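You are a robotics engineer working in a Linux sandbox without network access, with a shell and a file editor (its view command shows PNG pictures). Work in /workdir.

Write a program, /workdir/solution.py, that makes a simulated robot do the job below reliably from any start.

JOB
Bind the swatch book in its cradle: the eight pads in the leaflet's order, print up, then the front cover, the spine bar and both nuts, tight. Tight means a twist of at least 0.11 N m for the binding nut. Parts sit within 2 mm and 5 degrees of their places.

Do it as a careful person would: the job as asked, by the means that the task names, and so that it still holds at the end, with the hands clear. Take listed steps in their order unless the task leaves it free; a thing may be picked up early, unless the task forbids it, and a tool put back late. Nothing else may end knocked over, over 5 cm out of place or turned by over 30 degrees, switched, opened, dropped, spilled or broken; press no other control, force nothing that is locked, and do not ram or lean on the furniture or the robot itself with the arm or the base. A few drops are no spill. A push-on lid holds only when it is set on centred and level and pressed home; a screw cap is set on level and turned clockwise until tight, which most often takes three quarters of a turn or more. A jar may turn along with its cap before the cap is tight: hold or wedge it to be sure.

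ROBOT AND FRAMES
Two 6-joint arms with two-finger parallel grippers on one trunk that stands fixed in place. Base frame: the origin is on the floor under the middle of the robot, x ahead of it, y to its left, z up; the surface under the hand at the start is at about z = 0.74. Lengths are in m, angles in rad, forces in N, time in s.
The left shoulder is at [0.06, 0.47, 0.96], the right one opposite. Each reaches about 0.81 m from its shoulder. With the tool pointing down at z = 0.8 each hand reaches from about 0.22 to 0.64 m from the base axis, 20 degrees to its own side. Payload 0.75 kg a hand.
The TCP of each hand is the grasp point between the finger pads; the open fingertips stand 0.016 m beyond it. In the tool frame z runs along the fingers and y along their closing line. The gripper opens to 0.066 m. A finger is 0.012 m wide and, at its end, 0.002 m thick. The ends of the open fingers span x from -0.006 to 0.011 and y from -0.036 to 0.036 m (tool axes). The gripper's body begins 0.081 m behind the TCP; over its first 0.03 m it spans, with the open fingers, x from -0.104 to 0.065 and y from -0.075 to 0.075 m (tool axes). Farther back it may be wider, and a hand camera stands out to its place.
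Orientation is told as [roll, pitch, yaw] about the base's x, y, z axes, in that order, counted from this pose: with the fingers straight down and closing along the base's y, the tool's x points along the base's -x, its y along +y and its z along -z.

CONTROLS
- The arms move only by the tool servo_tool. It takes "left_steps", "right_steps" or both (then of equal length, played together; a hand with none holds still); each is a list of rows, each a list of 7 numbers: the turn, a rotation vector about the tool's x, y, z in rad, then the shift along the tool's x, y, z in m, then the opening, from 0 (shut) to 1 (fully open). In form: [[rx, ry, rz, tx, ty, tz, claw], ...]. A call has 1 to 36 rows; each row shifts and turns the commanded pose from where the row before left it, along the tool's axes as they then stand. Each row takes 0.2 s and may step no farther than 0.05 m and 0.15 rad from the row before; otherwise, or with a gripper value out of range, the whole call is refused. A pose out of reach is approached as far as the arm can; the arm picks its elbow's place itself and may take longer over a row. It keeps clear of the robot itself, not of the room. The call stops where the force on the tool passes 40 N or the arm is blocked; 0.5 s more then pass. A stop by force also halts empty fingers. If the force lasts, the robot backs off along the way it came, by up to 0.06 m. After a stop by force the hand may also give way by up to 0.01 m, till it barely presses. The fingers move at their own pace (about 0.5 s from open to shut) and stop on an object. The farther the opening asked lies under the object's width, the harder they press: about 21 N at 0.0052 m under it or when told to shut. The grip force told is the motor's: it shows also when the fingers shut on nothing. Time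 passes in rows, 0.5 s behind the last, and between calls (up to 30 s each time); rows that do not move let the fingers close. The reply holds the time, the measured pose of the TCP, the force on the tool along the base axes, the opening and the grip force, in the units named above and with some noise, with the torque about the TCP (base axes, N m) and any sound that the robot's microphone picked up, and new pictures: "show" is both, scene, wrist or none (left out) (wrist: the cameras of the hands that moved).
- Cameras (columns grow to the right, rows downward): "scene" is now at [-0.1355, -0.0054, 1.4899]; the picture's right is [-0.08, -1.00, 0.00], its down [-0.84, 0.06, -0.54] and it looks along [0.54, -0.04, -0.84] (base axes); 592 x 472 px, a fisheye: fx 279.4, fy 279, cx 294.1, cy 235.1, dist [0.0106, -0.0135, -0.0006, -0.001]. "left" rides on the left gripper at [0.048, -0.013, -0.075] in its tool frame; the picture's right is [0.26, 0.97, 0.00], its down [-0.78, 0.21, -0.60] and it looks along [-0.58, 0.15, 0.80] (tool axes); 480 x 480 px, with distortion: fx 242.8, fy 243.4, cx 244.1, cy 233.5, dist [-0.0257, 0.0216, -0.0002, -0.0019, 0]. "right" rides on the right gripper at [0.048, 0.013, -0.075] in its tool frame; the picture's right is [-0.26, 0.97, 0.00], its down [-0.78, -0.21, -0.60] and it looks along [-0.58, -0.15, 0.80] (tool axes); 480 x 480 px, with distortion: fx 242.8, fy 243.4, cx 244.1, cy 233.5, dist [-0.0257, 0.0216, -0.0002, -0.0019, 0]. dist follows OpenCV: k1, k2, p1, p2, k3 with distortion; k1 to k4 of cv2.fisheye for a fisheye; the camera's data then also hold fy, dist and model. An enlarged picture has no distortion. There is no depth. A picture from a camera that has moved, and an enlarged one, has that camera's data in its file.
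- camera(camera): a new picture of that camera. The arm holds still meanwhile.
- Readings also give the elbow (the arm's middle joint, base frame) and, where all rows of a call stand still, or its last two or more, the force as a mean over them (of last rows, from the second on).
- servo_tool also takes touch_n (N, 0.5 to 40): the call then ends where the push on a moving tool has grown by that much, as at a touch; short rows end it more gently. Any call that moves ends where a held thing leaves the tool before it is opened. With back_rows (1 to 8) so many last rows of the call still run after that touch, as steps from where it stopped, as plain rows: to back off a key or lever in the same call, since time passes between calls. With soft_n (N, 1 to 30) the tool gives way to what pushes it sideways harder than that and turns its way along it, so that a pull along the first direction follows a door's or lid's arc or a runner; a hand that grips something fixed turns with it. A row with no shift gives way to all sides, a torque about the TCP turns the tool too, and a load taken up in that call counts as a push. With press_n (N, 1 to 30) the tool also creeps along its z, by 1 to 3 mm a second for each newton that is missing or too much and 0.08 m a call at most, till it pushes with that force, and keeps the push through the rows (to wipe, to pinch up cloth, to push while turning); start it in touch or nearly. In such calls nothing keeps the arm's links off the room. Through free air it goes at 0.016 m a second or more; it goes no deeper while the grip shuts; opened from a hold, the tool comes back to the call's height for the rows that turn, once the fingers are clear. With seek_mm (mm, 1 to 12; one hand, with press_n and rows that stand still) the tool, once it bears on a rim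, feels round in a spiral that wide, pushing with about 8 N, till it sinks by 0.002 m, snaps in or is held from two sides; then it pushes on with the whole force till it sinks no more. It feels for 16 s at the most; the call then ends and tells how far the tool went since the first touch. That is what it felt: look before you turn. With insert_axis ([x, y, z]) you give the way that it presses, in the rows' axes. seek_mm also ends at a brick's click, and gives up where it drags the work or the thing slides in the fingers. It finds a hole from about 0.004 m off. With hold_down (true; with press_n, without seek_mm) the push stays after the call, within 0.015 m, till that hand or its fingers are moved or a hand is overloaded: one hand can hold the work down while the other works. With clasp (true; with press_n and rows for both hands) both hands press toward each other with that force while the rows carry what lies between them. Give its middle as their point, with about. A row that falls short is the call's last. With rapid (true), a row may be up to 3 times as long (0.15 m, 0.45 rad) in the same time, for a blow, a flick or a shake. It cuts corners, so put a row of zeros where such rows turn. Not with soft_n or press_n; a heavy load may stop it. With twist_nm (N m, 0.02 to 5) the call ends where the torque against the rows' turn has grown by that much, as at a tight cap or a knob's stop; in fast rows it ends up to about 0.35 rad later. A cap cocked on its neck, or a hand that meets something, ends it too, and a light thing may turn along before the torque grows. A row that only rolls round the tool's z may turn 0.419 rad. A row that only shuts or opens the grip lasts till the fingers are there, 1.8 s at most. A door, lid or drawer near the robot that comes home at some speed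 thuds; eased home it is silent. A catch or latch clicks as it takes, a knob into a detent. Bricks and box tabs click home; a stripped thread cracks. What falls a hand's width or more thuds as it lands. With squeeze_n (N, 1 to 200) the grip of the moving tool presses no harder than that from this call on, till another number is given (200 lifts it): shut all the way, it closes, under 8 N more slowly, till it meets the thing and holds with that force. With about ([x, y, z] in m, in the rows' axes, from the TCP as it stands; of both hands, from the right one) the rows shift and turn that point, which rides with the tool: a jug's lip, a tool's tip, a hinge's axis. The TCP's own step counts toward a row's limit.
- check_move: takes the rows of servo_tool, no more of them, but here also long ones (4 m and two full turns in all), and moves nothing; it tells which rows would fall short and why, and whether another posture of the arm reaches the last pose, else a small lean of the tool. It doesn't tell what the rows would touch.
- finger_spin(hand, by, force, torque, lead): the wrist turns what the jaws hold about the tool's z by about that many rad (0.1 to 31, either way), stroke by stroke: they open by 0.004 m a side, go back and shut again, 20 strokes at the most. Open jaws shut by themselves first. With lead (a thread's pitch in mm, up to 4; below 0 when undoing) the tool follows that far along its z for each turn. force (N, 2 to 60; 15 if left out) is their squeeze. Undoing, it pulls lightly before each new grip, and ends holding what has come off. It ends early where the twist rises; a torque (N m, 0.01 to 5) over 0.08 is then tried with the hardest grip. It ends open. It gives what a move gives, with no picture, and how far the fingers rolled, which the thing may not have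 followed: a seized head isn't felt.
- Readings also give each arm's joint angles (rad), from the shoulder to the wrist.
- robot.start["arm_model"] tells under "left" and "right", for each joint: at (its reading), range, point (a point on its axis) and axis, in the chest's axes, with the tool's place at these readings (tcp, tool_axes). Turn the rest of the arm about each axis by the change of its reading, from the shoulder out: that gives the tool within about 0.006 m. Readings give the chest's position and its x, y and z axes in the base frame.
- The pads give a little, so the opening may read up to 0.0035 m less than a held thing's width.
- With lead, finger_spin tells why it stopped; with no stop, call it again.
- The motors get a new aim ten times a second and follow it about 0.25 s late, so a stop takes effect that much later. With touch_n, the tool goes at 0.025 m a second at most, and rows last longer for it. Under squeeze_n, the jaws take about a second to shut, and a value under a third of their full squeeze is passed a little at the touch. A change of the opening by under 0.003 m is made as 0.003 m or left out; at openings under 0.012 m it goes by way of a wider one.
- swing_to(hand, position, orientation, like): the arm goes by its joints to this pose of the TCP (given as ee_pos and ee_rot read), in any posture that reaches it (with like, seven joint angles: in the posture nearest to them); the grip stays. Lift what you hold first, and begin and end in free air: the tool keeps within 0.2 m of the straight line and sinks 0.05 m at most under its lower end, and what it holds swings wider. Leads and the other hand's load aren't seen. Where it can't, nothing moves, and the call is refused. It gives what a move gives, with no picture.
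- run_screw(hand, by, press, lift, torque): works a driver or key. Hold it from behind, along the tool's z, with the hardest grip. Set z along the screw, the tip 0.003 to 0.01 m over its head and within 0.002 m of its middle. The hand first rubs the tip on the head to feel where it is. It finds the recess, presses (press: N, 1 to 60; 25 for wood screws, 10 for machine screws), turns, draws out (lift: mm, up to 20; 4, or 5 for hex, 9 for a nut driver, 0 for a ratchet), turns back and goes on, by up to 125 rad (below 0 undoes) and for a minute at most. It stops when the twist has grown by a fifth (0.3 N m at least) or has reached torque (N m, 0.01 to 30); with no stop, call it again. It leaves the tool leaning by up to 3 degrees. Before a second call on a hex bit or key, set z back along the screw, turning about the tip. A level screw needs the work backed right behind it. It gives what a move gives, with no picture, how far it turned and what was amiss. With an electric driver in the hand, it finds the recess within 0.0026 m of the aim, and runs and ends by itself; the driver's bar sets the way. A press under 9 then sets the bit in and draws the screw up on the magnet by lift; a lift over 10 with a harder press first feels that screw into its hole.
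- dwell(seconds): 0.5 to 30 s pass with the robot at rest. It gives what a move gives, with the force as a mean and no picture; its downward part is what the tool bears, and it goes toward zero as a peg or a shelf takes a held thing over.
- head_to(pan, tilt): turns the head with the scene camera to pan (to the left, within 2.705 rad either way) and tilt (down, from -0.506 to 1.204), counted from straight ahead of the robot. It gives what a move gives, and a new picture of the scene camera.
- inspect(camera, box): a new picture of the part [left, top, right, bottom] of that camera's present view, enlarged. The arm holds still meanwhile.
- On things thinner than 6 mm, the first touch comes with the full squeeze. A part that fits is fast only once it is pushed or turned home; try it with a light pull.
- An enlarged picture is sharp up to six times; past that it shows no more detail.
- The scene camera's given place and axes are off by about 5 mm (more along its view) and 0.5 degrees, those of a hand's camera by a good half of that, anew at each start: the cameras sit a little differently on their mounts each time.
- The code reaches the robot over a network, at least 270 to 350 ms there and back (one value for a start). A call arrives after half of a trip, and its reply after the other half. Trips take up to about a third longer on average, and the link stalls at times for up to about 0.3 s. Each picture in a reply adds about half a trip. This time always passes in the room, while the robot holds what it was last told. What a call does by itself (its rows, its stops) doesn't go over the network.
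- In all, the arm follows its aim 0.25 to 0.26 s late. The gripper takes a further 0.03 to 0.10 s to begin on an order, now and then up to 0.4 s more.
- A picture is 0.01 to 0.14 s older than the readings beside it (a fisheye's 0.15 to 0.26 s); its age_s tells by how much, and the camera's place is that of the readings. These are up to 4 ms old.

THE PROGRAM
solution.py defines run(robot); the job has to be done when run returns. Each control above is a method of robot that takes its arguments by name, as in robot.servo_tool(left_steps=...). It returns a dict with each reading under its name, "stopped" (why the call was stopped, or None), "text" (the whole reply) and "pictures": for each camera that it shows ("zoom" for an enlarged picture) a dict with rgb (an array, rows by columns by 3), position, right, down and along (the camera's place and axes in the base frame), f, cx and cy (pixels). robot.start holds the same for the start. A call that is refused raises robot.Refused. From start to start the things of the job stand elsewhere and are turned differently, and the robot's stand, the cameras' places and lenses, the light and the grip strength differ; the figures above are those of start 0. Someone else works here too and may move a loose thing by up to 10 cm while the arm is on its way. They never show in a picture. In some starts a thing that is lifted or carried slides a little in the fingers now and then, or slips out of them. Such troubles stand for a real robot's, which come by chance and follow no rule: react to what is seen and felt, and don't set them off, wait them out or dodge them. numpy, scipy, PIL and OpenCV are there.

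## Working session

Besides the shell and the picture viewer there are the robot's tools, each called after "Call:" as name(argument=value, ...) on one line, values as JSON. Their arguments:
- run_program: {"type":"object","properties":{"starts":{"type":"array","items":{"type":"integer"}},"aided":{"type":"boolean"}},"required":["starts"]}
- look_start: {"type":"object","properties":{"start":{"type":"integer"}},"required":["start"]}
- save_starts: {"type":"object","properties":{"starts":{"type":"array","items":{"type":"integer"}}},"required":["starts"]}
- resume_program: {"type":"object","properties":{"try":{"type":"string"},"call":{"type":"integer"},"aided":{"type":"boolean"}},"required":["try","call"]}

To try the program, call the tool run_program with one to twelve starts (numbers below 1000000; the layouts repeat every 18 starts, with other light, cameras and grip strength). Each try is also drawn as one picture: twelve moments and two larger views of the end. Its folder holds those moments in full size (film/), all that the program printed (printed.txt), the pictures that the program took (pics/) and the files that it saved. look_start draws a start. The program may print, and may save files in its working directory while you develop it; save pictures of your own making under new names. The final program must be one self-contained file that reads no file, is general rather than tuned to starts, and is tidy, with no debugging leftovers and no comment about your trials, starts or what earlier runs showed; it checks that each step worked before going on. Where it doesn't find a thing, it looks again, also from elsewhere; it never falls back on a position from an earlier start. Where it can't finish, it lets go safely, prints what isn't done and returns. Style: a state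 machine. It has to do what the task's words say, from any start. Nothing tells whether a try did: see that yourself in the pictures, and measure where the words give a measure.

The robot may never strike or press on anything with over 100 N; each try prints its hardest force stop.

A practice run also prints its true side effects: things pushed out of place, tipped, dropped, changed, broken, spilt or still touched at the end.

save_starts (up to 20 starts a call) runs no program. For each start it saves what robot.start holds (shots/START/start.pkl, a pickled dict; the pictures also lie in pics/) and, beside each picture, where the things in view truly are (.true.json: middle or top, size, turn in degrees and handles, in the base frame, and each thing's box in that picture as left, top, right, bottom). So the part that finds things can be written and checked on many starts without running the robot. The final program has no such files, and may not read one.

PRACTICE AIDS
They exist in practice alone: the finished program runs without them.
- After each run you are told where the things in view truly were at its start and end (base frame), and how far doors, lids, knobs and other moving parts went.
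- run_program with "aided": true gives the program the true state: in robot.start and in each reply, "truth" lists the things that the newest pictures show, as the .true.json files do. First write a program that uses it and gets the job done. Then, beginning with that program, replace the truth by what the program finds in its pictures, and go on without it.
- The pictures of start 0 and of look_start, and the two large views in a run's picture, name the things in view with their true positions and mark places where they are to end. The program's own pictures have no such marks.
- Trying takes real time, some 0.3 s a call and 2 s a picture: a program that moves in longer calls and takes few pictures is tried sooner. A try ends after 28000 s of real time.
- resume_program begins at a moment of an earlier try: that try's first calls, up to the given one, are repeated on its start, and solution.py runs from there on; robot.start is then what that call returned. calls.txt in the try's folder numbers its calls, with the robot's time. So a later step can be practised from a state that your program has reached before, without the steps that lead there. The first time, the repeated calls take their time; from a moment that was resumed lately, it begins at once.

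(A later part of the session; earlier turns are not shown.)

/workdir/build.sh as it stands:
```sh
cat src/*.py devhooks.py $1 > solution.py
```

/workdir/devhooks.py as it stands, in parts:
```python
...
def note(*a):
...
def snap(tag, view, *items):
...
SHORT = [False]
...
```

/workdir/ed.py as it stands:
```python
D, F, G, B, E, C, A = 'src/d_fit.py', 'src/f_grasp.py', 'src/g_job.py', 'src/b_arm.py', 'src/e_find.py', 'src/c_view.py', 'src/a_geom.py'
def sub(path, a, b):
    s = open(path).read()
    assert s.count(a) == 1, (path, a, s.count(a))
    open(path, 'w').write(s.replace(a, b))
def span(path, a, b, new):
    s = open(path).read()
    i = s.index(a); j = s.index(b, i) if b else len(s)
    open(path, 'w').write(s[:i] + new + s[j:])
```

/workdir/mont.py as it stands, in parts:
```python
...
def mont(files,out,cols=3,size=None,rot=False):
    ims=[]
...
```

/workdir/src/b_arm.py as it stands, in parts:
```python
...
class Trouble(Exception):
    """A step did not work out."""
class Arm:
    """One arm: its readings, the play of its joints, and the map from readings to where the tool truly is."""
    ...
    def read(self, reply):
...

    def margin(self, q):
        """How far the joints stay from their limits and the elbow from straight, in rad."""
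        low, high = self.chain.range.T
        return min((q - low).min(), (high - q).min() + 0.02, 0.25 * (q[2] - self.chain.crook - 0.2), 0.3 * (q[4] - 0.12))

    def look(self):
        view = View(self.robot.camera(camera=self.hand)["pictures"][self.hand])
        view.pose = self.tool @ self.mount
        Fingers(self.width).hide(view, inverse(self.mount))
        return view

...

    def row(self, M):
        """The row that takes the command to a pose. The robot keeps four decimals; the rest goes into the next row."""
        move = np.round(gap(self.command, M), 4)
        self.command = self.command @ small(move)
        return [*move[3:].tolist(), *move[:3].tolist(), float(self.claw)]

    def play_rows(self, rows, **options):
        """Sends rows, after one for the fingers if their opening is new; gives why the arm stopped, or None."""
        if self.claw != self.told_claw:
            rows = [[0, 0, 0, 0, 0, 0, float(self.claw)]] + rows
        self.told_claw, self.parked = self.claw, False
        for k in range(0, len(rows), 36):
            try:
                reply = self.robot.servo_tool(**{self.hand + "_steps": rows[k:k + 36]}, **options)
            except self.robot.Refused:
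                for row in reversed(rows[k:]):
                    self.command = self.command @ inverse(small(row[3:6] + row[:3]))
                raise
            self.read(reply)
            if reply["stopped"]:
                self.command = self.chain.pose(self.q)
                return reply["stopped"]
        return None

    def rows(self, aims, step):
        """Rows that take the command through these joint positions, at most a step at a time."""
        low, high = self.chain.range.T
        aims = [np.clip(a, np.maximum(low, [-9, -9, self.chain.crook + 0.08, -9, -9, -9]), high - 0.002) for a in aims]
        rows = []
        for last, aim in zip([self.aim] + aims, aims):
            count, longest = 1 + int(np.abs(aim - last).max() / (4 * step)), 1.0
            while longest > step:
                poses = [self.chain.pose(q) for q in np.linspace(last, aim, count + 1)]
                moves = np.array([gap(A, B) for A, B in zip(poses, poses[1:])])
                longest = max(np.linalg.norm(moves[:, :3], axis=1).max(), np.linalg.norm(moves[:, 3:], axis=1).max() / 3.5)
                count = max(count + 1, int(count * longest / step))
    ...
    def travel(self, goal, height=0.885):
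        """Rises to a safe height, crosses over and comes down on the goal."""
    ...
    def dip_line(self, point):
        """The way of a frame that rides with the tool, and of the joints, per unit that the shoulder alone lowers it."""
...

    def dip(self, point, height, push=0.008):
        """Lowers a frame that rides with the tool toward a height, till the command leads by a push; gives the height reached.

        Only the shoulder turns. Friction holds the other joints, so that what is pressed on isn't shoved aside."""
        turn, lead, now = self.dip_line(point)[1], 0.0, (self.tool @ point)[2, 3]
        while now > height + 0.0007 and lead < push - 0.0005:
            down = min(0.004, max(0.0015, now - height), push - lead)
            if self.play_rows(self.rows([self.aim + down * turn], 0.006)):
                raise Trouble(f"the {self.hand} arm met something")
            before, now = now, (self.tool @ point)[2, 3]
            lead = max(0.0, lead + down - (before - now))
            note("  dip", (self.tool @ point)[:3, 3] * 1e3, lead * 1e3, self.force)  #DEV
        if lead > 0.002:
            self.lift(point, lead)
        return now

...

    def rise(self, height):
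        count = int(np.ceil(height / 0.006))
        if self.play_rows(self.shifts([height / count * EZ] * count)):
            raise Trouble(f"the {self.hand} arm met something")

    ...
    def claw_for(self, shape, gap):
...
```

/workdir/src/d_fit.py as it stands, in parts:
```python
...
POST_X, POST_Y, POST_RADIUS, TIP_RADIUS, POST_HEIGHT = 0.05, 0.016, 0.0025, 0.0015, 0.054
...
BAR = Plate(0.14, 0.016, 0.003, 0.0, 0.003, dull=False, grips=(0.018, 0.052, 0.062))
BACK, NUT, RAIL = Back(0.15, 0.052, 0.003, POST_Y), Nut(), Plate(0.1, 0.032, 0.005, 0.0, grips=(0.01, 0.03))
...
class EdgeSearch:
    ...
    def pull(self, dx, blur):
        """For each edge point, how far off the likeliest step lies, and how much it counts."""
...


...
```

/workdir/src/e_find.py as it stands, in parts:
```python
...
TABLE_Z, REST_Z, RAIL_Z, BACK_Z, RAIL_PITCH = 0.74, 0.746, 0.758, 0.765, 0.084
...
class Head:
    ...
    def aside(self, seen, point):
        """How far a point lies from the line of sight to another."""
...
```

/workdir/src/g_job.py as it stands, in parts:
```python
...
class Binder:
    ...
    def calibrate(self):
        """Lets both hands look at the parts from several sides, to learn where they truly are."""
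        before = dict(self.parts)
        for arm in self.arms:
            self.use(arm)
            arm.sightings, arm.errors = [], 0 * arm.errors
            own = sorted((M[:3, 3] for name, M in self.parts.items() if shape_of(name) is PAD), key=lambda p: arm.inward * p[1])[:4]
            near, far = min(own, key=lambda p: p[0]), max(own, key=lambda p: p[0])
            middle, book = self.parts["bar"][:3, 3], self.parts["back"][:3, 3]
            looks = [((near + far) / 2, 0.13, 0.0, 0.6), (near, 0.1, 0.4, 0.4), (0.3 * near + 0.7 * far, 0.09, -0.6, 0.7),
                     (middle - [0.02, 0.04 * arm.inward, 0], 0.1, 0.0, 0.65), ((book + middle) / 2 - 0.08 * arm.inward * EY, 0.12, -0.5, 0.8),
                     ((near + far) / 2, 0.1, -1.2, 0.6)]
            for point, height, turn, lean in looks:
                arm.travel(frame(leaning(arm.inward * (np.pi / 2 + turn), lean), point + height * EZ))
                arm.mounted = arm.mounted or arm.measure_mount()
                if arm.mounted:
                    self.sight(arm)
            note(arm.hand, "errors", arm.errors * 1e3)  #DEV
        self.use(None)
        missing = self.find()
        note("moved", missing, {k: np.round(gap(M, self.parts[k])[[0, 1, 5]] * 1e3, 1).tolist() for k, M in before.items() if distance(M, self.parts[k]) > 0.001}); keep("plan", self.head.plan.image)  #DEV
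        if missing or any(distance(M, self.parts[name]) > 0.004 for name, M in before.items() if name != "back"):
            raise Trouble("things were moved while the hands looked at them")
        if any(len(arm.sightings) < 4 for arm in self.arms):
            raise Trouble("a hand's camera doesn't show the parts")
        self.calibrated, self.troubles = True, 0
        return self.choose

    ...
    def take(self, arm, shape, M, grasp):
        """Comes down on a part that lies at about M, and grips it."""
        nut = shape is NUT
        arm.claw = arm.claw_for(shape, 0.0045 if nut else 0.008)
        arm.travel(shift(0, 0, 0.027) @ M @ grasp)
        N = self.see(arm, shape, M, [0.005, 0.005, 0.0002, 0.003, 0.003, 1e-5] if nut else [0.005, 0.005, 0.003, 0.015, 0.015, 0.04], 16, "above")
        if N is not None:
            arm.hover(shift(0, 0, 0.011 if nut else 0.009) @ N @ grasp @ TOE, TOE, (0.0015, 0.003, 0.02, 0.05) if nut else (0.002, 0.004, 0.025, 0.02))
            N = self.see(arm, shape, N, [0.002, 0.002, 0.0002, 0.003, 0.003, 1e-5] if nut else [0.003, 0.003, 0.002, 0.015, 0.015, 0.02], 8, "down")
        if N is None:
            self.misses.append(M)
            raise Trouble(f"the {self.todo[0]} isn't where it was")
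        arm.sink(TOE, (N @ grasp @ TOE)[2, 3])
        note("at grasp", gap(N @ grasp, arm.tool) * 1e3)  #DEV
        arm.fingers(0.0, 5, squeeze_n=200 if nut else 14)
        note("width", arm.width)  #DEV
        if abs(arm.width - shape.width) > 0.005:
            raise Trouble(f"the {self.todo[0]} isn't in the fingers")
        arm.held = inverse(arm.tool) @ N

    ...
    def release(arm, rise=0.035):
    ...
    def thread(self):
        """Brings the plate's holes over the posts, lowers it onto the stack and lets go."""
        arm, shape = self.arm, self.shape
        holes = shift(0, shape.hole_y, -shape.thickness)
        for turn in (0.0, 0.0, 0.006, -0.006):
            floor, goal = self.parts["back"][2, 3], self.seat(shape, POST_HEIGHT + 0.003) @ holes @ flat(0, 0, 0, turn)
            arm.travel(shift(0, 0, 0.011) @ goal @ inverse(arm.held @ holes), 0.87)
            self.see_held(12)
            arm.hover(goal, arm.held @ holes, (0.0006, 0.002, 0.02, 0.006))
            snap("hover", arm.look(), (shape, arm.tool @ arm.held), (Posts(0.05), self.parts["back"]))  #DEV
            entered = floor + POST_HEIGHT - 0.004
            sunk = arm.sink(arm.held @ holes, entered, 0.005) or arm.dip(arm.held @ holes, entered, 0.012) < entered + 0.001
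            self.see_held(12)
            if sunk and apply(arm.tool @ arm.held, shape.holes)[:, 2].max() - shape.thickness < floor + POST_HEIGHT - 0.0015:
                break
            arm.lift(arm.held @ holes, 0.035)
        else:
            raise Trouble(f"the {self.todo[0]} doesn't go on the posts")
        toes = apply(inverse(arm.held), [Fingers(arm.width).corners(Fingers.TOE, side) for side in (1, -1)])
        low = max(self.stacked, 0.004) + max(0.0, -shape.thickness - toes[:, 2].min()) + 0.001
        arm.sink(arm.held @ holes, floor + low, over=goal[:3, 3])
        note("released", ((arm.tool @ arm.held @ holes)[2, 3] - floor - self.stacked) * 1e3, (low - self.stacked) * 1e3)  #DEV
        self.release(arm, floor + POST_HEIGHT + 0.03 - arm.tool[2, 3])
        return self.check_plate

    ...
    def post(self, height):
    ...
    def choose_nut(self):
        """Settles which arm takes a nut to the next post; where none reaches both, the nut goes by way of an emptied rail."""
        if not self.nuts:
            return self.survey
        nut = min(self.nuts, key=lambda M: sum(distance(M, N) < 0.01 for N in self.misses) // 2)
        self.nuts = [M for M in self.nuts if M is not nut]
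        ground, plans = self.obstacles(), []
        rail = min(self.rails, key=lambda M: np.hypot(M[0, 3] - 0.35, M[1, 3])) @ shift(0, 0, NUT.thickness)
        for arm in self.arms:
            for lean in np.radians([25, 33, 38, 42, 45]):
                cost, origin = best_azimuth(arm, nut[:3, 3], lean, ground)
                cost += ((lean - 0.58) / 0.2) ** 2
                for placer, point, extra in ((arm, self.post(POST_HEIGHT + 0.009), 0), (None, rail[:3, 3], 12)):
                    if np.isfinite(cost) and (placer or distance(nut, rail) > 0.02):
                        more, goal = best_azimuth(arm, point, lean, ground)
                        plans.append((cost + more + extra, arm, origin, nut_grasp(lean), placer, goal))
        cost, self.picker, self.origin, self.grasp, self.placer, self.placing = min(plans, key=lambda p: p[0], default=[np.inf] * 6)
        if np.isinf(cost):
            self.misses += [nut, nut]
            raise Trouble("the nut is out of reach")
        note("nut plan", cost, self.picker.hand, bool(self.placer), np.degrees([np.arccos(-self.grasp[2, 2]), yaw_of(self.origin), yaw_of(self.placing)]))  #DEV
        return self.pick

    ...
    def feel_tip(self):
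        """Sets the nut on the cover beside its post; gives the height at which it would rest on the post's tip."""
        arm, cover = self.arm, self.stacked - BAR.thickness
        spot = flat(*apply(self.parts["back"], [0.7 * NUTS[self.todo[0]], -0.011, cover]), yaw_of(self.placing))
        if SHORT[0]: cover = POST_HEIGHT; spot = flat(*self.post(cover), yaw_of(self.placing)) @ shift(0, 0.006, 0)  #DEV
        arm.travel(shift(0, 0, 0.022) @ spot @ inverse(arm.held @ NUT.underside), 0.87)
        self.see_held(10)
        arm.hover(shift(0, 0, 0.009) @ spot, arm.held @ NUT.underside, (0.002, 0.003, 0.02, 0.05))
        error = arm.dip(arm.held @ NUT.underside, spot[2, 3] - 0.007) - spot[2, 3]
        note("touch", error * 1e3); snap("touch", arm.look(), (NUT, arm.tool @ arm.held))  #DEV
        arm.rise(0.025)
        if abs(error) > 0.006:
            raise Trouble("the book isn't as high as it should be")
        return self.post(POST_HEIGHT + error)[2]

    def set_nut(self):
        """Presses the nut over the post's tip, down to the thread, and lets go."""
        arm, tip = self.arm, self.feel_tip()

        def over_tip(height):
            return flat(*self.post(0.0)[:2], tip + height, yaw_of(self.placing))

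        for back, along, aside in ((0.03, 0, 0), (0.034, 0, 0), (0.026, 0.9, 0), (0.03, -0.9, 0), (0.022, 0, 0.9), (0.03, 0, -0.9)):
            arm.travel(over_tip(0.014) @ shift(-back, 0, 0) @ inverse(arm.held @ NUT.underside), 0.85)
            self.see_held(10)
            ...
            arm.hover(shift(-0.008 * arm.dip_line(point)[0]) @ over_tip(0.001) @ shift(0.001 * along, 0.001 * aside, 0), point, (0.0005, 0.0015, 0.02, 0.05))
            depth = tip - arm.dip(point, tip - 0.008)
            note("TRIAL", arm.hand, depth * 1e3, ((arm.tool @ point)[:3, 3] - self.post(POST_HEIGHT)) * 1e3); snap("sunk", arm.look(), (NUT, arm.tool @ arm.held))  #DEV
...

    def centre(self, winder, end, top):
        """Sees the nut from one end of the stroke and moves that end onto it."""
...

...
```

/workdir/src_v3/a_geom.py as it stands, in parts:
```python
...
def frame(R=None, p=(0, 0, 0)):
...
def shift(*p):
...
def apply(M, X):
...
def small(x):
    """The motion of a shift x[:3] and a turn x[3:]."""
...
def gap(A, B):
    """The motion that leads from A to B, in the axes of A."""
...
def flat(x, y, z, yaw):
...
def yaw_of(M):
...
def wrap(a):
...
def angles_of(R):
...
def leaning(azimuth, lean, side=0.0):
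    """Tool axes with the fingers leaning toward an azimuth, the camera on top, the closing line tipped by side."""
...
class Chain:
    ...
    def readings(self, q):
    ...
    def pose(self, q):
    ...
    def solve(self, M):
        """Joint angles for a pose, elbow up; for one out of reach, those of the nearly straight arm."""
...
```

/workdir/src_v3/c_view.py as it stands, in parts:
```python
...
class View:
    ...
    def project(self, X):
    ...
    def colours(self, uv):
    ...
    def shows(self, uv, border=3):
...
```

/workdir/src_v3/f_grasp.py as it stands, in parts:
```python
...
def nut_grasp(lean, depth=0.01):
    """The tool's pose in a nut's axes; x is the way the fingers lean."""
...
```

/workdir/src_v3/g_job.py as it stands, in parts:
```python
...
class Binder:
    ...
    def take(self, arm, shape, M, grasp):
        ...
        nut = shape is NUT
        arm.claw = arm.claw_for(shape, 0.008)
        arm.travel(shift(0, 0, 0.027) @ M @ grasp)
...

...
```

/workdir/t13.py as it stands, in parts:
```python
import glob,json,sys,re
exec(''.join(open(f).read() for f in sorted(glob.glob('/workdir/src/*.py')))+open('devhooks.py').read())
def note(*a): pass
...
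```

```bash
cd /workdir && sed -n 66,78p runs/040_start52/calls.txt; grep -E "grasp" runs/040_start52/log.txt | head; python3 - <<'EOF'
import numpy as np
np.set_printoptions(precision=3, suppress=True, linewidth=200)
r = np.loadtxt('runs/040_start52/rec.txt')
L = r[r[:,0]==1]
print(len(L))
for x in L[-42:-12]: print(x[1:7], x[7:13])
EOF
```

```text
66 184.6 s servo_tool
67 187.6 s servo_tool
68 189.6 s servo_tool
69 189.9 s camera
70 191.1 s servo_tool
71 192.2 s servo_tool
72 200.3 s servo_tool
73 205.5 s servo_tool
74 205.8 s camera
75 207.3 s servo_tool
76 208.9 s servo_tool
77 210.3 s servo_tool
78 211.7 s servo_tool
  47   grasp left 3 5.619 (0.03, 24, 6)
  47   grasp left 1 5.413 (0.05, 24, 0)
  47   grasp right 2 inf None
  47   grasp right 3 inf None
  47   grasp right 1 2.287 (0.05, 35, 3)
  47   grasp left 2 0.4014 (0.03, 35, 0)
  66 at grasp [ 2.77 -1.96  1.19  1.01  4.5  -9.03]
61
[-0.932  0.567  1.829  0.279  0.29   3.025] [-0.915  0.715  1.807  0.178  0.168  3.136]
[-0.932  0.543  1.829  0.237  0.363  3.058] [-0.913  0.719  1.796  0.108  0.198 -3.079]
[-0.937  0.543  1.826  0.26   0.316  3.046] [-0.912  0.745  1.789  0.078  0.15  -3.041]
[-0.93   0.569  1.816  0.23   0.318  3.063] [-0.906  0.777  1.772  0.026  0.159 -2.991]
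[-0.928  0.587  1.816  0.243  0.3    3.053] [-0.907  0.799  1.765  0.029  0.144 -2.995]
[-0.927  0.597  1.815  0.248  0.29   3.049] [-0.907  0.808  1.762  0.03   0.138 -2.996]
[-0.926  0.599  1.815  0.253  0.288  3.044] [-0.907  0.812  1.761  0.031  0.136 -2.997]
[-0.925  0.601  1.814  0.244  0.286  3.054] [-0.907  0.812  1.761  0.031  0.136 -2.997]
[-0.931  0.543  1.81   0.22   0.363  3.068] [-0.906  0.717  1.788  0.019  0.203 -2.984]
[-0.931  0.542  1.811  0.22   0.363  3.068] [-0.527  0.861  1.009 -0.295  0.997 -1.95 ]
[-0.941  0.541  1.812  0.269  0.365  3.065] [-0.527  0.861  1.009 -0.295  0.997 -1.95 ]
[-0.918  0.59   1.663  0.176  0.48  -0.586] [-0.527  0.861  1.009 -0.295  0.997 -1.95 ]
[-0.859  1.208  0.304  0.03   1.332 -1.555] [-0.527  0.861  1.009 -0.295  0.997 -1.95 ]
[-0.866  1.214  0.264  0.028  1.379 -1.56 ] [-0.452  0.964  0.812 -0.303  1.158 -2.003]
[-0.876  1.177  0.284  0.032  1.404 -1.585] [-0.381  1.156  0.461 -0.309  1.379 -2.082]
[-0.886  1.13   0.311  0.037  1.426 -1.606] [-0.314  1.282  0.296 -0.328  1.485 -2.13 ]
[-0.893  1.111  0.285  0.038  1.478 -1.623] [-0.251  1.331  0.296 -0.35   1.505 -2.154]
[-0.901  1.093  0.257  0.044  1.531 -1.649] [-0.192  1.377  0.296 -0.37   1.528 -2.183]
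[-0.908  1.056  0.278  0.044  1.557 -1.669] [-0.137  1.42   0.296 -0.392  1.552 -2.217]
[-0.912  1.052  0.234  0.045  1.621 -1.693] [-0.085  1.459  0.296 -0.413  1.578 -2.255]
[-0.92   0.976  0.319  0.045  1.611 -1.723] [-0.037  1.496  0.296 -0.439  1.605 -2.298]
[-0.924  0.939  0.335  0.045  1.643 -1.745] [ 0.008  1.529  0.296 -0.46   1.633 -2.347]
[-0.93   0.928  0.3    0.045  1.7   -1.768] [ 0.05   1.56   0.296 -0.484  1.662 -2.399]
[-0.933  0.931  0.234  0.044  1.775 -1.798] [ 0.09   1.589  0.296 -0.511  1.691 -2.456]
[-0.934  0.817  0.403  0.04   1.728 -1.822] [ 0.126  1.614  0.296 -0.543  1.72  -2.518]
[-0.938  0.859  0.265  0.035  1.849 -1.855] [ 0.161  1.639  0.296 -0.575  1.747 -2.583]
[-0.939  0.822  0.288  0.03   1.876 -1.883] [ 0.194  1.662  0.296 -0.614  1.774 -2.652]
[-0.94   0.858  0.219  0.03   1.904 -1.885] [ 0.194  1.666  0.296 -0.614  1.771 -2.649]
[-0.94   0.863  0.211  0.03   1.906 -1.883] [ 0.193  1.67   0.296 -0.614  1.768 -2.647]
[-0.94   0.763  0.445  0.03   1.801 -1.885] [ 0.194  1.663  0.296 -0.614  1.774 -2.651]
```

```bash
cd /workdir && ls runs/040_start39/dev | awk -F_ '$1>=232' | tr '\n' ' '; ls runs/040_start47/dev | awk -F_ '$1>=137 && $1<=150' | tr '\n' ' '; python3 - <<'EOF'
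import cv2, glob
from mont import mont
fs = [f for f in sorted(glob.glob('runs/040_start39/dev/*.jpg')) if int(f.split('/')[-1][:4]) >= 245 and 'plan' not in f][:9] + [f for f in sorted(glob.glob('runs/040_start47/dev/*.jpg')) if 137 <= int(f.split('/')[-1][:4]) <= 143]
ims=[]
for f in fs:
    im = cv2.imread(f)
    if 'trouble' not in f: im = im[250:650, 290:690].copy()
    else: im = cv2.resize(im, (400,400))
    cv2.putText(im, f.split('/')[-1][:-4], (3,14), 0, 0.5, (0,255,255), 1); ims.append(im)
mont(ims, 'tmp/m.png', 4)
EOF
```

```text
0233_037_left.jpg 0237_038_plan.jpg 0241_039_above.jpg 0246_040_down.jpg 0257_041_held.jpg 0261_042_held.jpg 0271_043_touch.jpg 0274_044_held.jpg 0275_045_book.jpg 0290_046_sunk.jpg 0293_047_left.jpg 0137_024_left.jpg 0139_025_above.jpg 0142_026_down.jpg 0143_027_trouble.jpg 0149_028_plan.jpg 
```

View /workdir/tmp/m.png

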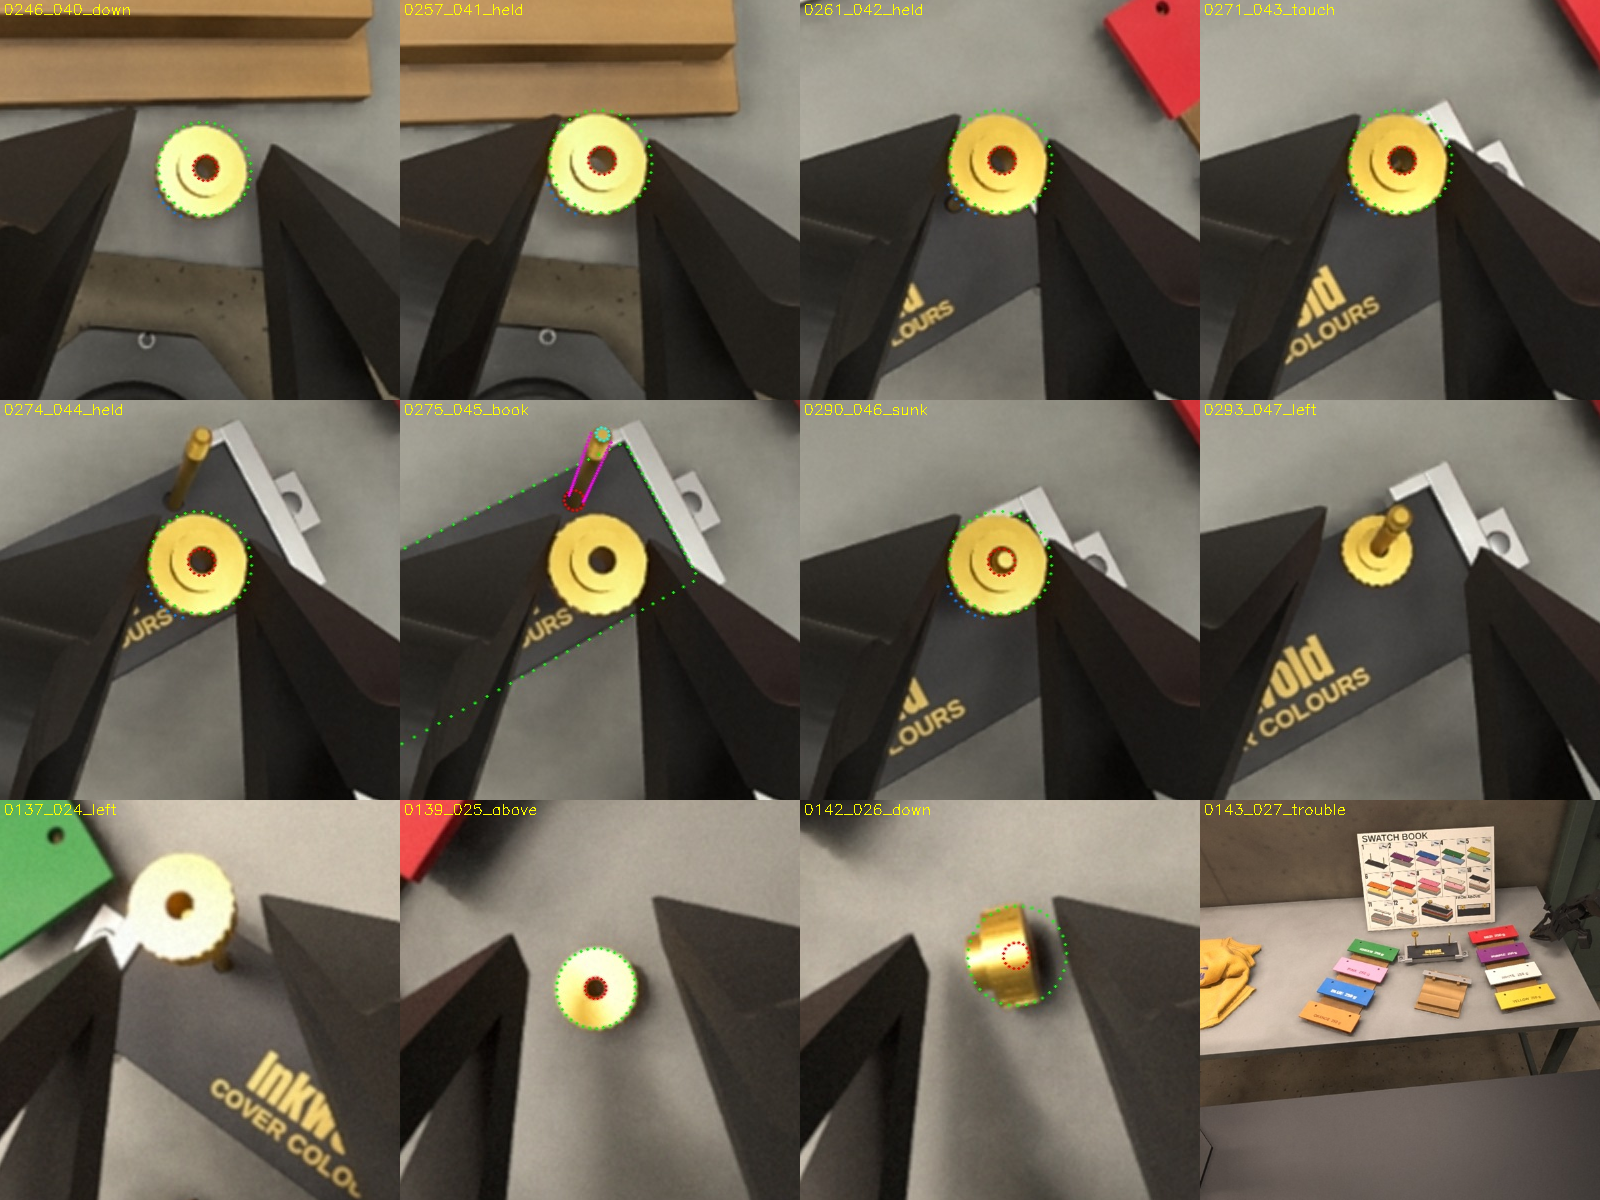

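```bash
cd /workdir && cat > e21.py <<'EOF'

def run(robot):
    arm = Arm(robot, 'left')
    print('range', arm.chain.range.T)
    def say(tag, r): print(tag, repr(r['stopped']), '|', r['text'].split('time')[0][:400].replace('\n', ' / '), [k for k in r if not k.startswith(('left', 'right'))], r['left_joint angles'], r['left_ee_pos'])
    r = robot.servo_tool(left_steps=[[0, 0, 0.4, 0, 0, 0, 1]] * 9); say('roll', r)
    print(r['text'][-700:])
    r = robot.servo_tool(left_steps=[[0, 0, -0.4, 0, 0, 0, 1]] * 2); say('back', r)
    arm.read(r)
    for k in range(2):
        M = arm.chain.pose(arm.q)
        r = robot.swing_to(hand='left', position=M[:3, 3].tolist(), orientation=angles_of(M[:3, :3]), like=arm.chain.readings(arm.q)); say('swing', r)
        arm.read(r); print(gap(M, arm.chain.pose(arm.q)) * 1e3, r['time'])
    arm.command = M
    goal = frame(leaning(-0.9, 0.5), [0.42, 0.2, 0.95])
    arm.travel(goal); print('after travel', gap(goal, arm.tool) * 1e3, (arm.q - arm.aim) * 1e3)
    r = robot.servo_tool(left_steps=[[0, 0, 0, 0.04, 0, 0.025, 1]] * 12); say('far', r)
EOF
sh build.sh e21.py; grep -l "best_grasp\|best_stroke" t*.py
```

```text
t11.py
t12.py
```

Call:
run_program(starts=[0], aided=true)

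```text
start 0: the program ran to its end; ended at 25 s after 7 calls; force stops 0; side effects: none; picture: runs/041_start0/film.png
truly, at the start (base frame, m): purple swatch pad middle [0.484, -0.3, 0.76], turned -98.0 degrees; blue swatch pad middle [0.4, 0.081, 0.76], turned -84.0 degrees; green swatch pad middle [0.566, 0.1, 0.76], turned -84.0 degrees; yellow swatch pad middle [0.317, -0.278, 0.76], turned -98.0 degrees; orange swatch pad middle [0.316, 0.071, 0.76], turned -84.0 degrees; red swatch pad middle [0.567, -0.312, 0.76], turned -98.0 degrees; pink swatch pad middle [0.483, 0.09, 0.76], turned -84.0 degrees; white swatch pad middle [0.401, -0.289, 0.76], turned -98.0 degrees; front cover middle [0.322, -0.103, 0.759], turned -90.0 degrees; spine bar middle [0.407, -0.103, 0.759], turned -90.0 degrees; binding nut middle [0.48, -0.482, 0.746], turned -128.0 degrees; binding nut middle [0.44, -0.435, 0.746], turned -95.0 degrees; pad rest middle [0.441, 0.085, 0.749], turned -84.0 degrees; cover rest middle [0.362, -0.103, 0.749], turned -90.0 degrees; back cover middle [0.518, -0.11, 0.791], turned -90.0 degrees; pad rest middle [0.442, -0.295, 0.749], turned -98.0 degrees
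truly, at the end (base frame, m): purple swatch pad middle [0.484, -0.3, 0.76], turned -98.0 degrees; blue swatch pad middle [0.4, 0.081, 0.76], turned -84.0 degrees; green swatch pad middle [0.566, 0.1, 0.76], turned -84.0 degrees; yellow swatch pad middle [0.317, -0.278, 0.76], turned -98.0 degrees; orange swatch pad middle [0.316, 0.071, 0.76], turned -84.0 degrees; red swatch pad middle [0.567, -0.312, 0.76], turned -98.0 degrees; pink swatch pad middle [0.483, 0.09, 0.76], turned -84.0 degrees; white swatch pad middle [0.401, -0.289, 0.76], turned -98.0 degrees; front cover middle [0.322, -0.103, 0.759], turned -90.0 degrees; spine bar middle [0.407, -0.103, 0.759], turned -90.0 degrees; binding nut middle [0.48, -0.482, 0.746], turned -128.0 degrees; binding nut middle [0.44, -0.435, 0.746], turned -95.0 degrees; back cover middle [0.518, -0.11, 0.791], turned -90.0 degrees; leaflet middle [0.734, -0.114, 0.873], turned -87.0 degrees; pad rest middle [0.441, 0.085, 0.749], turned -84.0 degrees; pad rest middle [0.442, -0.295, 0.749], turned -98.0 degrees
range [[-3.05 -1.82  0.03 -3.05 -1.83 -3.05]
 [ 3.05  1.22  3.11  3.05  2.2   3.05]]
roll None |  ['stopped', 'text', 'time', 'chest position', 'chest axes', 'head pan, tilt', 'truth', 'pictures'] [0.981, 0.637, 0.0, 0.859, -0.002, 1.665, -2.62] [0.35, 0.0366, 0.988]
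[-1.5, 3.5, -1.9]
left_moment: [-0.06, -0.14, -0.01]
left_width: 0.0659
left_finger_force: 0.0
left_joint angles: [0.981, 0.637, 0.0, 0.859, -0.002, 1.665, -2.62]
left_elbow: [0.1859, 0.2819, 1.1659]
right_ee_pos: [0.313, -0.3188, 1.0341]
right_ee_rot: [-0.003, 0.012, 0.002]
right_contact_force: [-0.4, -0.5, -0.7]
right_moment: [-0.03, -0.07, -0.02]
right_width: 0.0659
right_finger_force: 0.1
right_joint angles: [0.536, -0.199, 0.0, 1.874, 0.003, 1.478, 0.534]
right_elbow: [0.059, -0.47, 1.2658]
left joints allow a turn about the tool's z of: [0.349, -5.585]
chest position: [-0.0001, -0.0, 0.9599]
chest axes: [[1.0, 0.0, 0.0], [0.0, 1.0, 0.0], [0.0, 0.0, 1.0]]
head pan, tilt: [-0.077, 0.998]
back None |  ['stopped', 'text', 'time', 'chest position', 'chest axes', 'head pan, tilt', 'truth', 'pictures'] [0.981, 0.637, 0.0, 0.86, -0.002, 1.662, -1.826] [0.3504, 0.036, 0.9878]
swing None |  ['stopped', 'text', 'time', 'chest position', 'chest axes', 'head pan, tilt', 'truth', 'pictures'] [0.981, 0.644, 0.0, 0.862, -0.002, 1.66, -1.822] [0.3503, 0.0362, 0.9839]
[ 0.01 -0.06  3.94  7.6  -1.76 -3.98] 5.0
swing None |  ['stopped', 'text', 'time', 'chest position', 'chest axes', 'head pan, tilt', 'truth', 'pictures'] [0.981, 0.649, 0.0, 0.866, -0.002, 1.66, -1.822] [0.3501, 0.0364, 0.98]
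[-0.12 -0.24  3.89  7.93 -2.05  0.1 ] 6.0
after travel [ 1.56  0.66 -2.43  0.54  5.52  9.95] [-2.83 24.84  1.63  1.58  2.92 10.09]
far None |  ['stopped', 'text', 'time', 'chest position', 'chest axes', 'head pan, tilt', 'truth', 'pictures'] [0.7, 1.079, 0.0, 0.264, 0.096, 1.3, 2.943] [0.5687, 0.0181, 0.9428]
```

```bash
cd /workdir && cat t11.py; echo ------; cat t12.py
```

```text
exec(open('t8.py').read().split("if __name__")[0])
class R: start=pickle.load(open('shots/0/start.pkl','rb'))
arms=[Arm(R,h) for h in('left','right')]
last=[None]
def note(*a): last[0]=a[-1]
for n in (3,11,15,4,7,6,16,2):
    tr=truth(n); back=flat(*CR[n],.765,-np.pi/2); print(n,CR[n],[t['centre'][:2] for t in tr.get('binding nut',[])],tr['front cover'][0]['centre'])
    for i,k in enumerate(PAD_COLOURS+['front cover','spine bar']):
        t=tr.get(k+' swatch pad',tr.get(k)); sh={8:COVER,9:BAR}.get(i,PAD)
        if not t: continue
        M=flat(*t[0]['centre'][:2],.758+sh.thickness,np.radians(t[0]['yaw'])); h=.005*i
        seats=[back@shift(0,POST_Y-sh.hole_y,z+sh.thickness) for z in (h,.054)]
        o=''; t0=time.time()
        for a in arms:
            for poses,room,pl in (([M]+seats,.012,True),([M],.012,False),(seats,1,True)):
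                c,_=best_grasp(a,sh,poses,-a.inward,room,pl); o+=' %5.1f %-20s'%(c,str(last[0]).replace(' ',''))
            o+=' |'
        if n in (3,11) or i in (0,2,5): print('  %-7s'%k[:7],np.array(t[0]['centre'][:2]),o,'%.1fs'%(time.time()-t0))
    for e in (1,-1):
        p=apply(back,[e*.05,.016,.062]); o=''
        for a in arms:
            w,l,f,la=best_stroke(a,p-.003*EZ); o+=' | '+a.hand+(' %.0f lean %.0f %.0f..%.0f'%tuple(np.degrees([w,l,f,la])) if w else ' -')
            o+=' place '+' '.join('%d:%.1f'%(l,best_azimuth(a,p,np.radians(l))[0]) for l in (33,40,45))
        print('   post',p,o)
------
exec(open('t8.py').read().split("if __name__")[0].replace("sorted(glob.glob('/workdir/src/*.py'))","X"))
class R: start=pickle.load(open('shots/0/start.pkl','rb'))
arms=[Arm(R,h) for h in('left','right')]
last=[None]
def note(*a): last[0]=a[-1]
for n in (3,11,15,4,6,16,2,9):
    tr=truth(n); back=flat(*CR[n],.765,-np.pi/2); print(n,CR[n])
    for i,k in enumerate(PAD_COLOURS+['front cover','spine bar']):
        t=tr.get(k+' swatch pad',tr.get(k)); sh={8:COVER,9:BAR}.get(i,PAD)
        if not t: continue
        M=flat(*t[0]['centre'][:2],.758+sh.thickness,np.radians(t[0]['yaw'])); h=.005*i
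        seats=[back@shift(0,POST_Y-sh.hole_y,z+sh.thickness) for z in (h+.003,.057)]
        o=''; t0=time.time()
        for a in arms:
            for poses,room,nr in (([M]+seats,.006,0),([M],.011,.05),(seats,.006,0)):
                c,_=best_grasp(a,sh,poses,room,nr); o+=' %5.1f %-14s'%(c,str(last[0]).replace(' ',''))
            o+=' |'
        if n in (3,11) or i in (0,2,5): print('  %-7s'%k[:7],np.array(t[0]['centre'][:2]),o,'%.1fs'%(time.time()-t0))
    for e in (1,-1):
        p=apply(back,[e*.05,.016,.0485]); o=''
        g=Ground(.765,[(back@shift(0,0,.045),.15,.052),(back@shift(-e*.05,.016,.06),.02,.02)]); t0=time.time()
        for a in arms:
            c,l,az=best_stroke(a,p,g); o+=' | '+a.hand+(' %.1f lean %.0f %.0f..%.0f'%(c,*np.degrees([l,*az])) if l else ' -')
            o+=' place '+' '.join('%d:%.1f'%(l,best_azimuth(a,p+.017*EZ,np.radians(l),g)[0]) for l in (33,40,45))
        print('   post',p,o,'%.1fs'%(time.time()-t0))
```

```bash
cd /workdir && cat > /tmp/p4.py <<'EOF'
from ed import *
# keep the command within the joints' reach, and in step with the robot's
span(B, '    def row(self, M):', '    def play_rows(', '''    def within(self, q):
        low, high = self.chain.range.T
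        return np.clip(q, np.maximum(low + 0.002, [-9, -9, self.chain.crook + 0.08, -9, -9, -9]), high - 0.002)

    def row(self, M):
        """The row that takes the command to a pose, as far as the joints go. The robot keeps four decimals of it."""
        aim = self.aim
        move = np.round(gap(self.command, self.chain.pose(self.within(aim + wrap(self.chain.solve(M) - aim)))), 4)
        self.command = self.command @ small(move)
        return [*move[3:].tolist(), *move[:3].tolist(), float(self.claw)]

''')
sub(B, '''        low, high = self.chain.range.T
        aims = [np.clip(a, np.maximum(low, [-9, -9, self.chain.crook + 0.08, -9, -9, -9]), high - 0.002) for a in aims]
        rows = []
''', '''        aims, rows = [self.within(aim) for aim in aims], []
''')
sub(B, '''                return reply["stopped"]
        return None
''', '''                return reply["stopped"]
        lag = gap(self.command, self.chain.pose(self.q))
        if np.linalg.norm(lag[:3]) > 0.05 or np.linalg.norm(lag[3:]) > 0.15:
            self.restart()
            return "it doesn't follow"
        return None

    def restart(self):
        """Gives the arm a command that is known, right where it is."""
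        aim = self.within(self.q - self.sag)
        self.command = self.chain.pose(aim)
        self.read(self.robot.swing_to(hand=self.hand, position=self.command[:3, 3].tolist(), orientation=angles_of(self.command[:3, :3]),
                                      like=self.chain.readings(aim)))
''')
span(B, '    def margin(self, q):', '    def look(', '''    def margin(self, q):
        """How far the joints stay from their limits and the elbow from straight, in rad. The wrist's rolls need more."""
        low, high = self.chain.range.T
        rolls = (high - np.abs(q))[[3, 5]].min() * np.sin(q[4]) - ROLLM[0]
        return min((q - low).min(), (high - q).min() + 0.02, 0.25 * (q[2] - self.chain.crook - 0.2), 0.3 * (q[4] - 0.12), rolls)

''')
span(B, '    def dip(self', '    def rise(', '''    def nod(self, point, down):
        """Lowers the command of a frame that rides with the tool by the shoulder alone; gives the frame's height.

        Friction holds the other joints meanwhile, so that what the tool bears on isn't shoved aside."""
        if self.play_rows(self.rows([self.aim + down * self.dip_line(point)[1]], 0.006)):
            raise Trouble(f"the {self.hand} arm met something")
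        return (self.tool @ point)[2, 3]

    def dip(self, point, height, push=0.008):
        """Nods down toward a height, till the command leads by a push, and eases off again; gives the height reached."""
        lead, now = 0.0, (self.tool @ point)[2, 3]
        while now > height + 0.0007 and lead < push - 0.0005:
            down = min(0.004, max(0.0015, now - height), push - lead)
            before, now = now, self.nod(point, down)
            lead = max(0.0, lead + down - (before - now))
            note("  dip", (self.tool @ point)[:3, 3] * 1e3, lead * 1e3, self.force)  #DEV
        if lead > 0.002:
            self.nod(point, -lead)
        return now

    def lift(self, point, height):
        """Nods back up to a height."""
        if not any(self.nod(point, -0.004) > height for _ in range(20)):
            raise Trouble(f"the {self.hand} arm doesn't come free")

''')
sub(G, '''            arm.lift(arm.held @ holes, 0.035)''', '''            arm.lift(arm.held @ holes, floor + POST_HEIGHT + 0.008)''')
sub(G, '''arm.claw_for(shape, 0.0045 if nut else 0.008)''', '''arm.claw_for(shape, 0.008)''')
sub(G, '''plans.append((cost + more + extra, arm, origin, nut_grasp(lean), placer, goal))''', '''plans.append((cost + more + extra, arm, origin, nut_grasp(lean, depth), placer, goal))''')
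sub(G, '''        for arm in self.arms:
            for lean in np.radians([25, 33, 38, 42, 45]):''', '''        depth = 0.01 if nut[2, 3] < RAIL_Z else 0.0075
        for arm in self.arms:
            for lean in np.radians([25, 33, 38, 42, 45]):''')
sub(G, '''        if SHORT[0]: cover = POST_HEIGHT; spot = flat(*self.post(cover), yaw_of(self.placing)) @ shift(0, 0.006, 0)  #DEV
''', '''        if SHORT[0]: cover = POST_HEIGHT; spot = flat(*self.post(cover), yaw_of(self.placing)) @ shift(0, -0.0018 * arm.inward, 0)  #DEV
''')
sub(G, '''(0.002, 0.003, 0.02, 0.05))
        error''', '''(0.002 - 0.0013 * SHORT[0], 0.003, 0.02, 0.05))
        error''')
span(G, '''            depth = tip - arm.dip(point, tip - 0.008)''', '    def centre(', '''            depth = tip - arm.dip(point, tip - 0.007)
            note("TRIAL", arm.hand, depth * 1e3, ((arm.tool @ point)[:3, 3] - self.post(POST_HEIGHT)) * 1e3); snap("sunk", arm.look(), (NUT, arm.tool @ arm.held))  #DEV
            if SHORT[0] and self.todo[0] == "second nut": depth = -1  #DEV
            if 0.0022 < depth < 0.0055 or self.holds_on(point):
                self.release(arm, 0.03)
                snap("left", arm.look())  #DEV
                self.on_post = True
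                return self.screw
            arm.lift(point, tip + 0.012)
        raise Trouble("the nut doesn't go on the post")

    def holds_on(self, point):
        """Tries the nut with a light pull. If the book comes along, sets it back and gives True."""
        arm, height = self.arm, (self.arm.tool @ point)[2, 3]
        before = arm.look()
        arm.lift(point, height + 0.003)
        after = arm.look()
        x, y = np.meshgrid(np.linspace(-0.08, 0.08, 160), np.linspace(-0.03, 0.03, 60))
        cover = apply(self.parts["back"], np.stack([x, y, np.full_like(x, self.stacked - BAR.thickness)], -1))
        if SHORT[0]: cover[..., 2] += 0.003  #DEV
        first, second = before.project(cover), after.project(cover)
        seen = before.shows(first) & after.shows(first) & after.shows(second)
        came, stayed = (np.corrcoef(before.colours(first)[seen].ravel(), after.colours(uv)[seen].ravel())[0, 1] for uv in (first, second))
        note("PULL", ((arm.tool @ point)[2, 3] - height) * 1e3, seen.sum(), came, stayed); snap("lifted", after)  #DEV
        if came > stayed:
            arm.dip(point, height - 0.005)
            note("back down", ((arm.tool @ point)[2, 3] - height) * 1e3)  #DEV
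        return came > stayed

''')
open('devhooks.py', 'a').write('ROLLM = [0.02]\n')
EOF
PYTHONPATH=. python3 /tmp/p4.py; sed -n 1,20p t8.py | cut -c1-220
```

```text
exec(open('dev.py').read())
def truth(n):
    tr={}
    for f in sorted(glob.glob('shots/%d/**/*.true.json'%n,recursive=True)):
        t=json.load(open(f)); t=t['things'] if isinstance(t,dict) else t
        for x in t:
            if all(np.linalg.norm(np.subtract(x.get('centre',[0]*3),y.get('centre',[0]*3)))>.005 for y in tr.get(x['name'],[])): tr.setdefault(x['name'],[]).append(x)
    return tr
CR={0:(.518,-.11),1:(.518,.04),2:(.568,.04),3:(.618,.09),4:(.568,-.06),5:(.568,-.01),6:(.568,-.11),7:(.568,-.06),8:(.518,-.01),9:(.518,-.01),10:(.518,.04),11:(.618,-.06),12:(.518,.04),13:(.518,-.01),14:(.518,-.01),15:(.6
if __name__=='__main__':
  class R: start=pickle.load(open('shots/0/start.pkl','rb'))
  arms={h:Arm(R,h) for h in('left','right')}; print(arms['left'].chain.range.T,arms['left'].chain.crook)
  def tool(a,M,s,l,b):
    az=yaw_of(M)+(np.pi if a.inward>0 else 0); Rm=leaning(az,l,-a.inward*b); tip=M[:3,3]-s*np.array([np.cos(az),np.sin(az),0])-.008*EZ
    return frame(Rm,tip-Rm@Fingers.TOE)
  def need(a,M,smax=.06,lmax=42):
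    for b in range(0,40,2):
        for s in (.03,smax):
            for l in (lmax,30,15,0):
                if a.margin(a.chain.solve(tool(a,M,s,np.radians(l),np.radians(b))))>.03: return b
```

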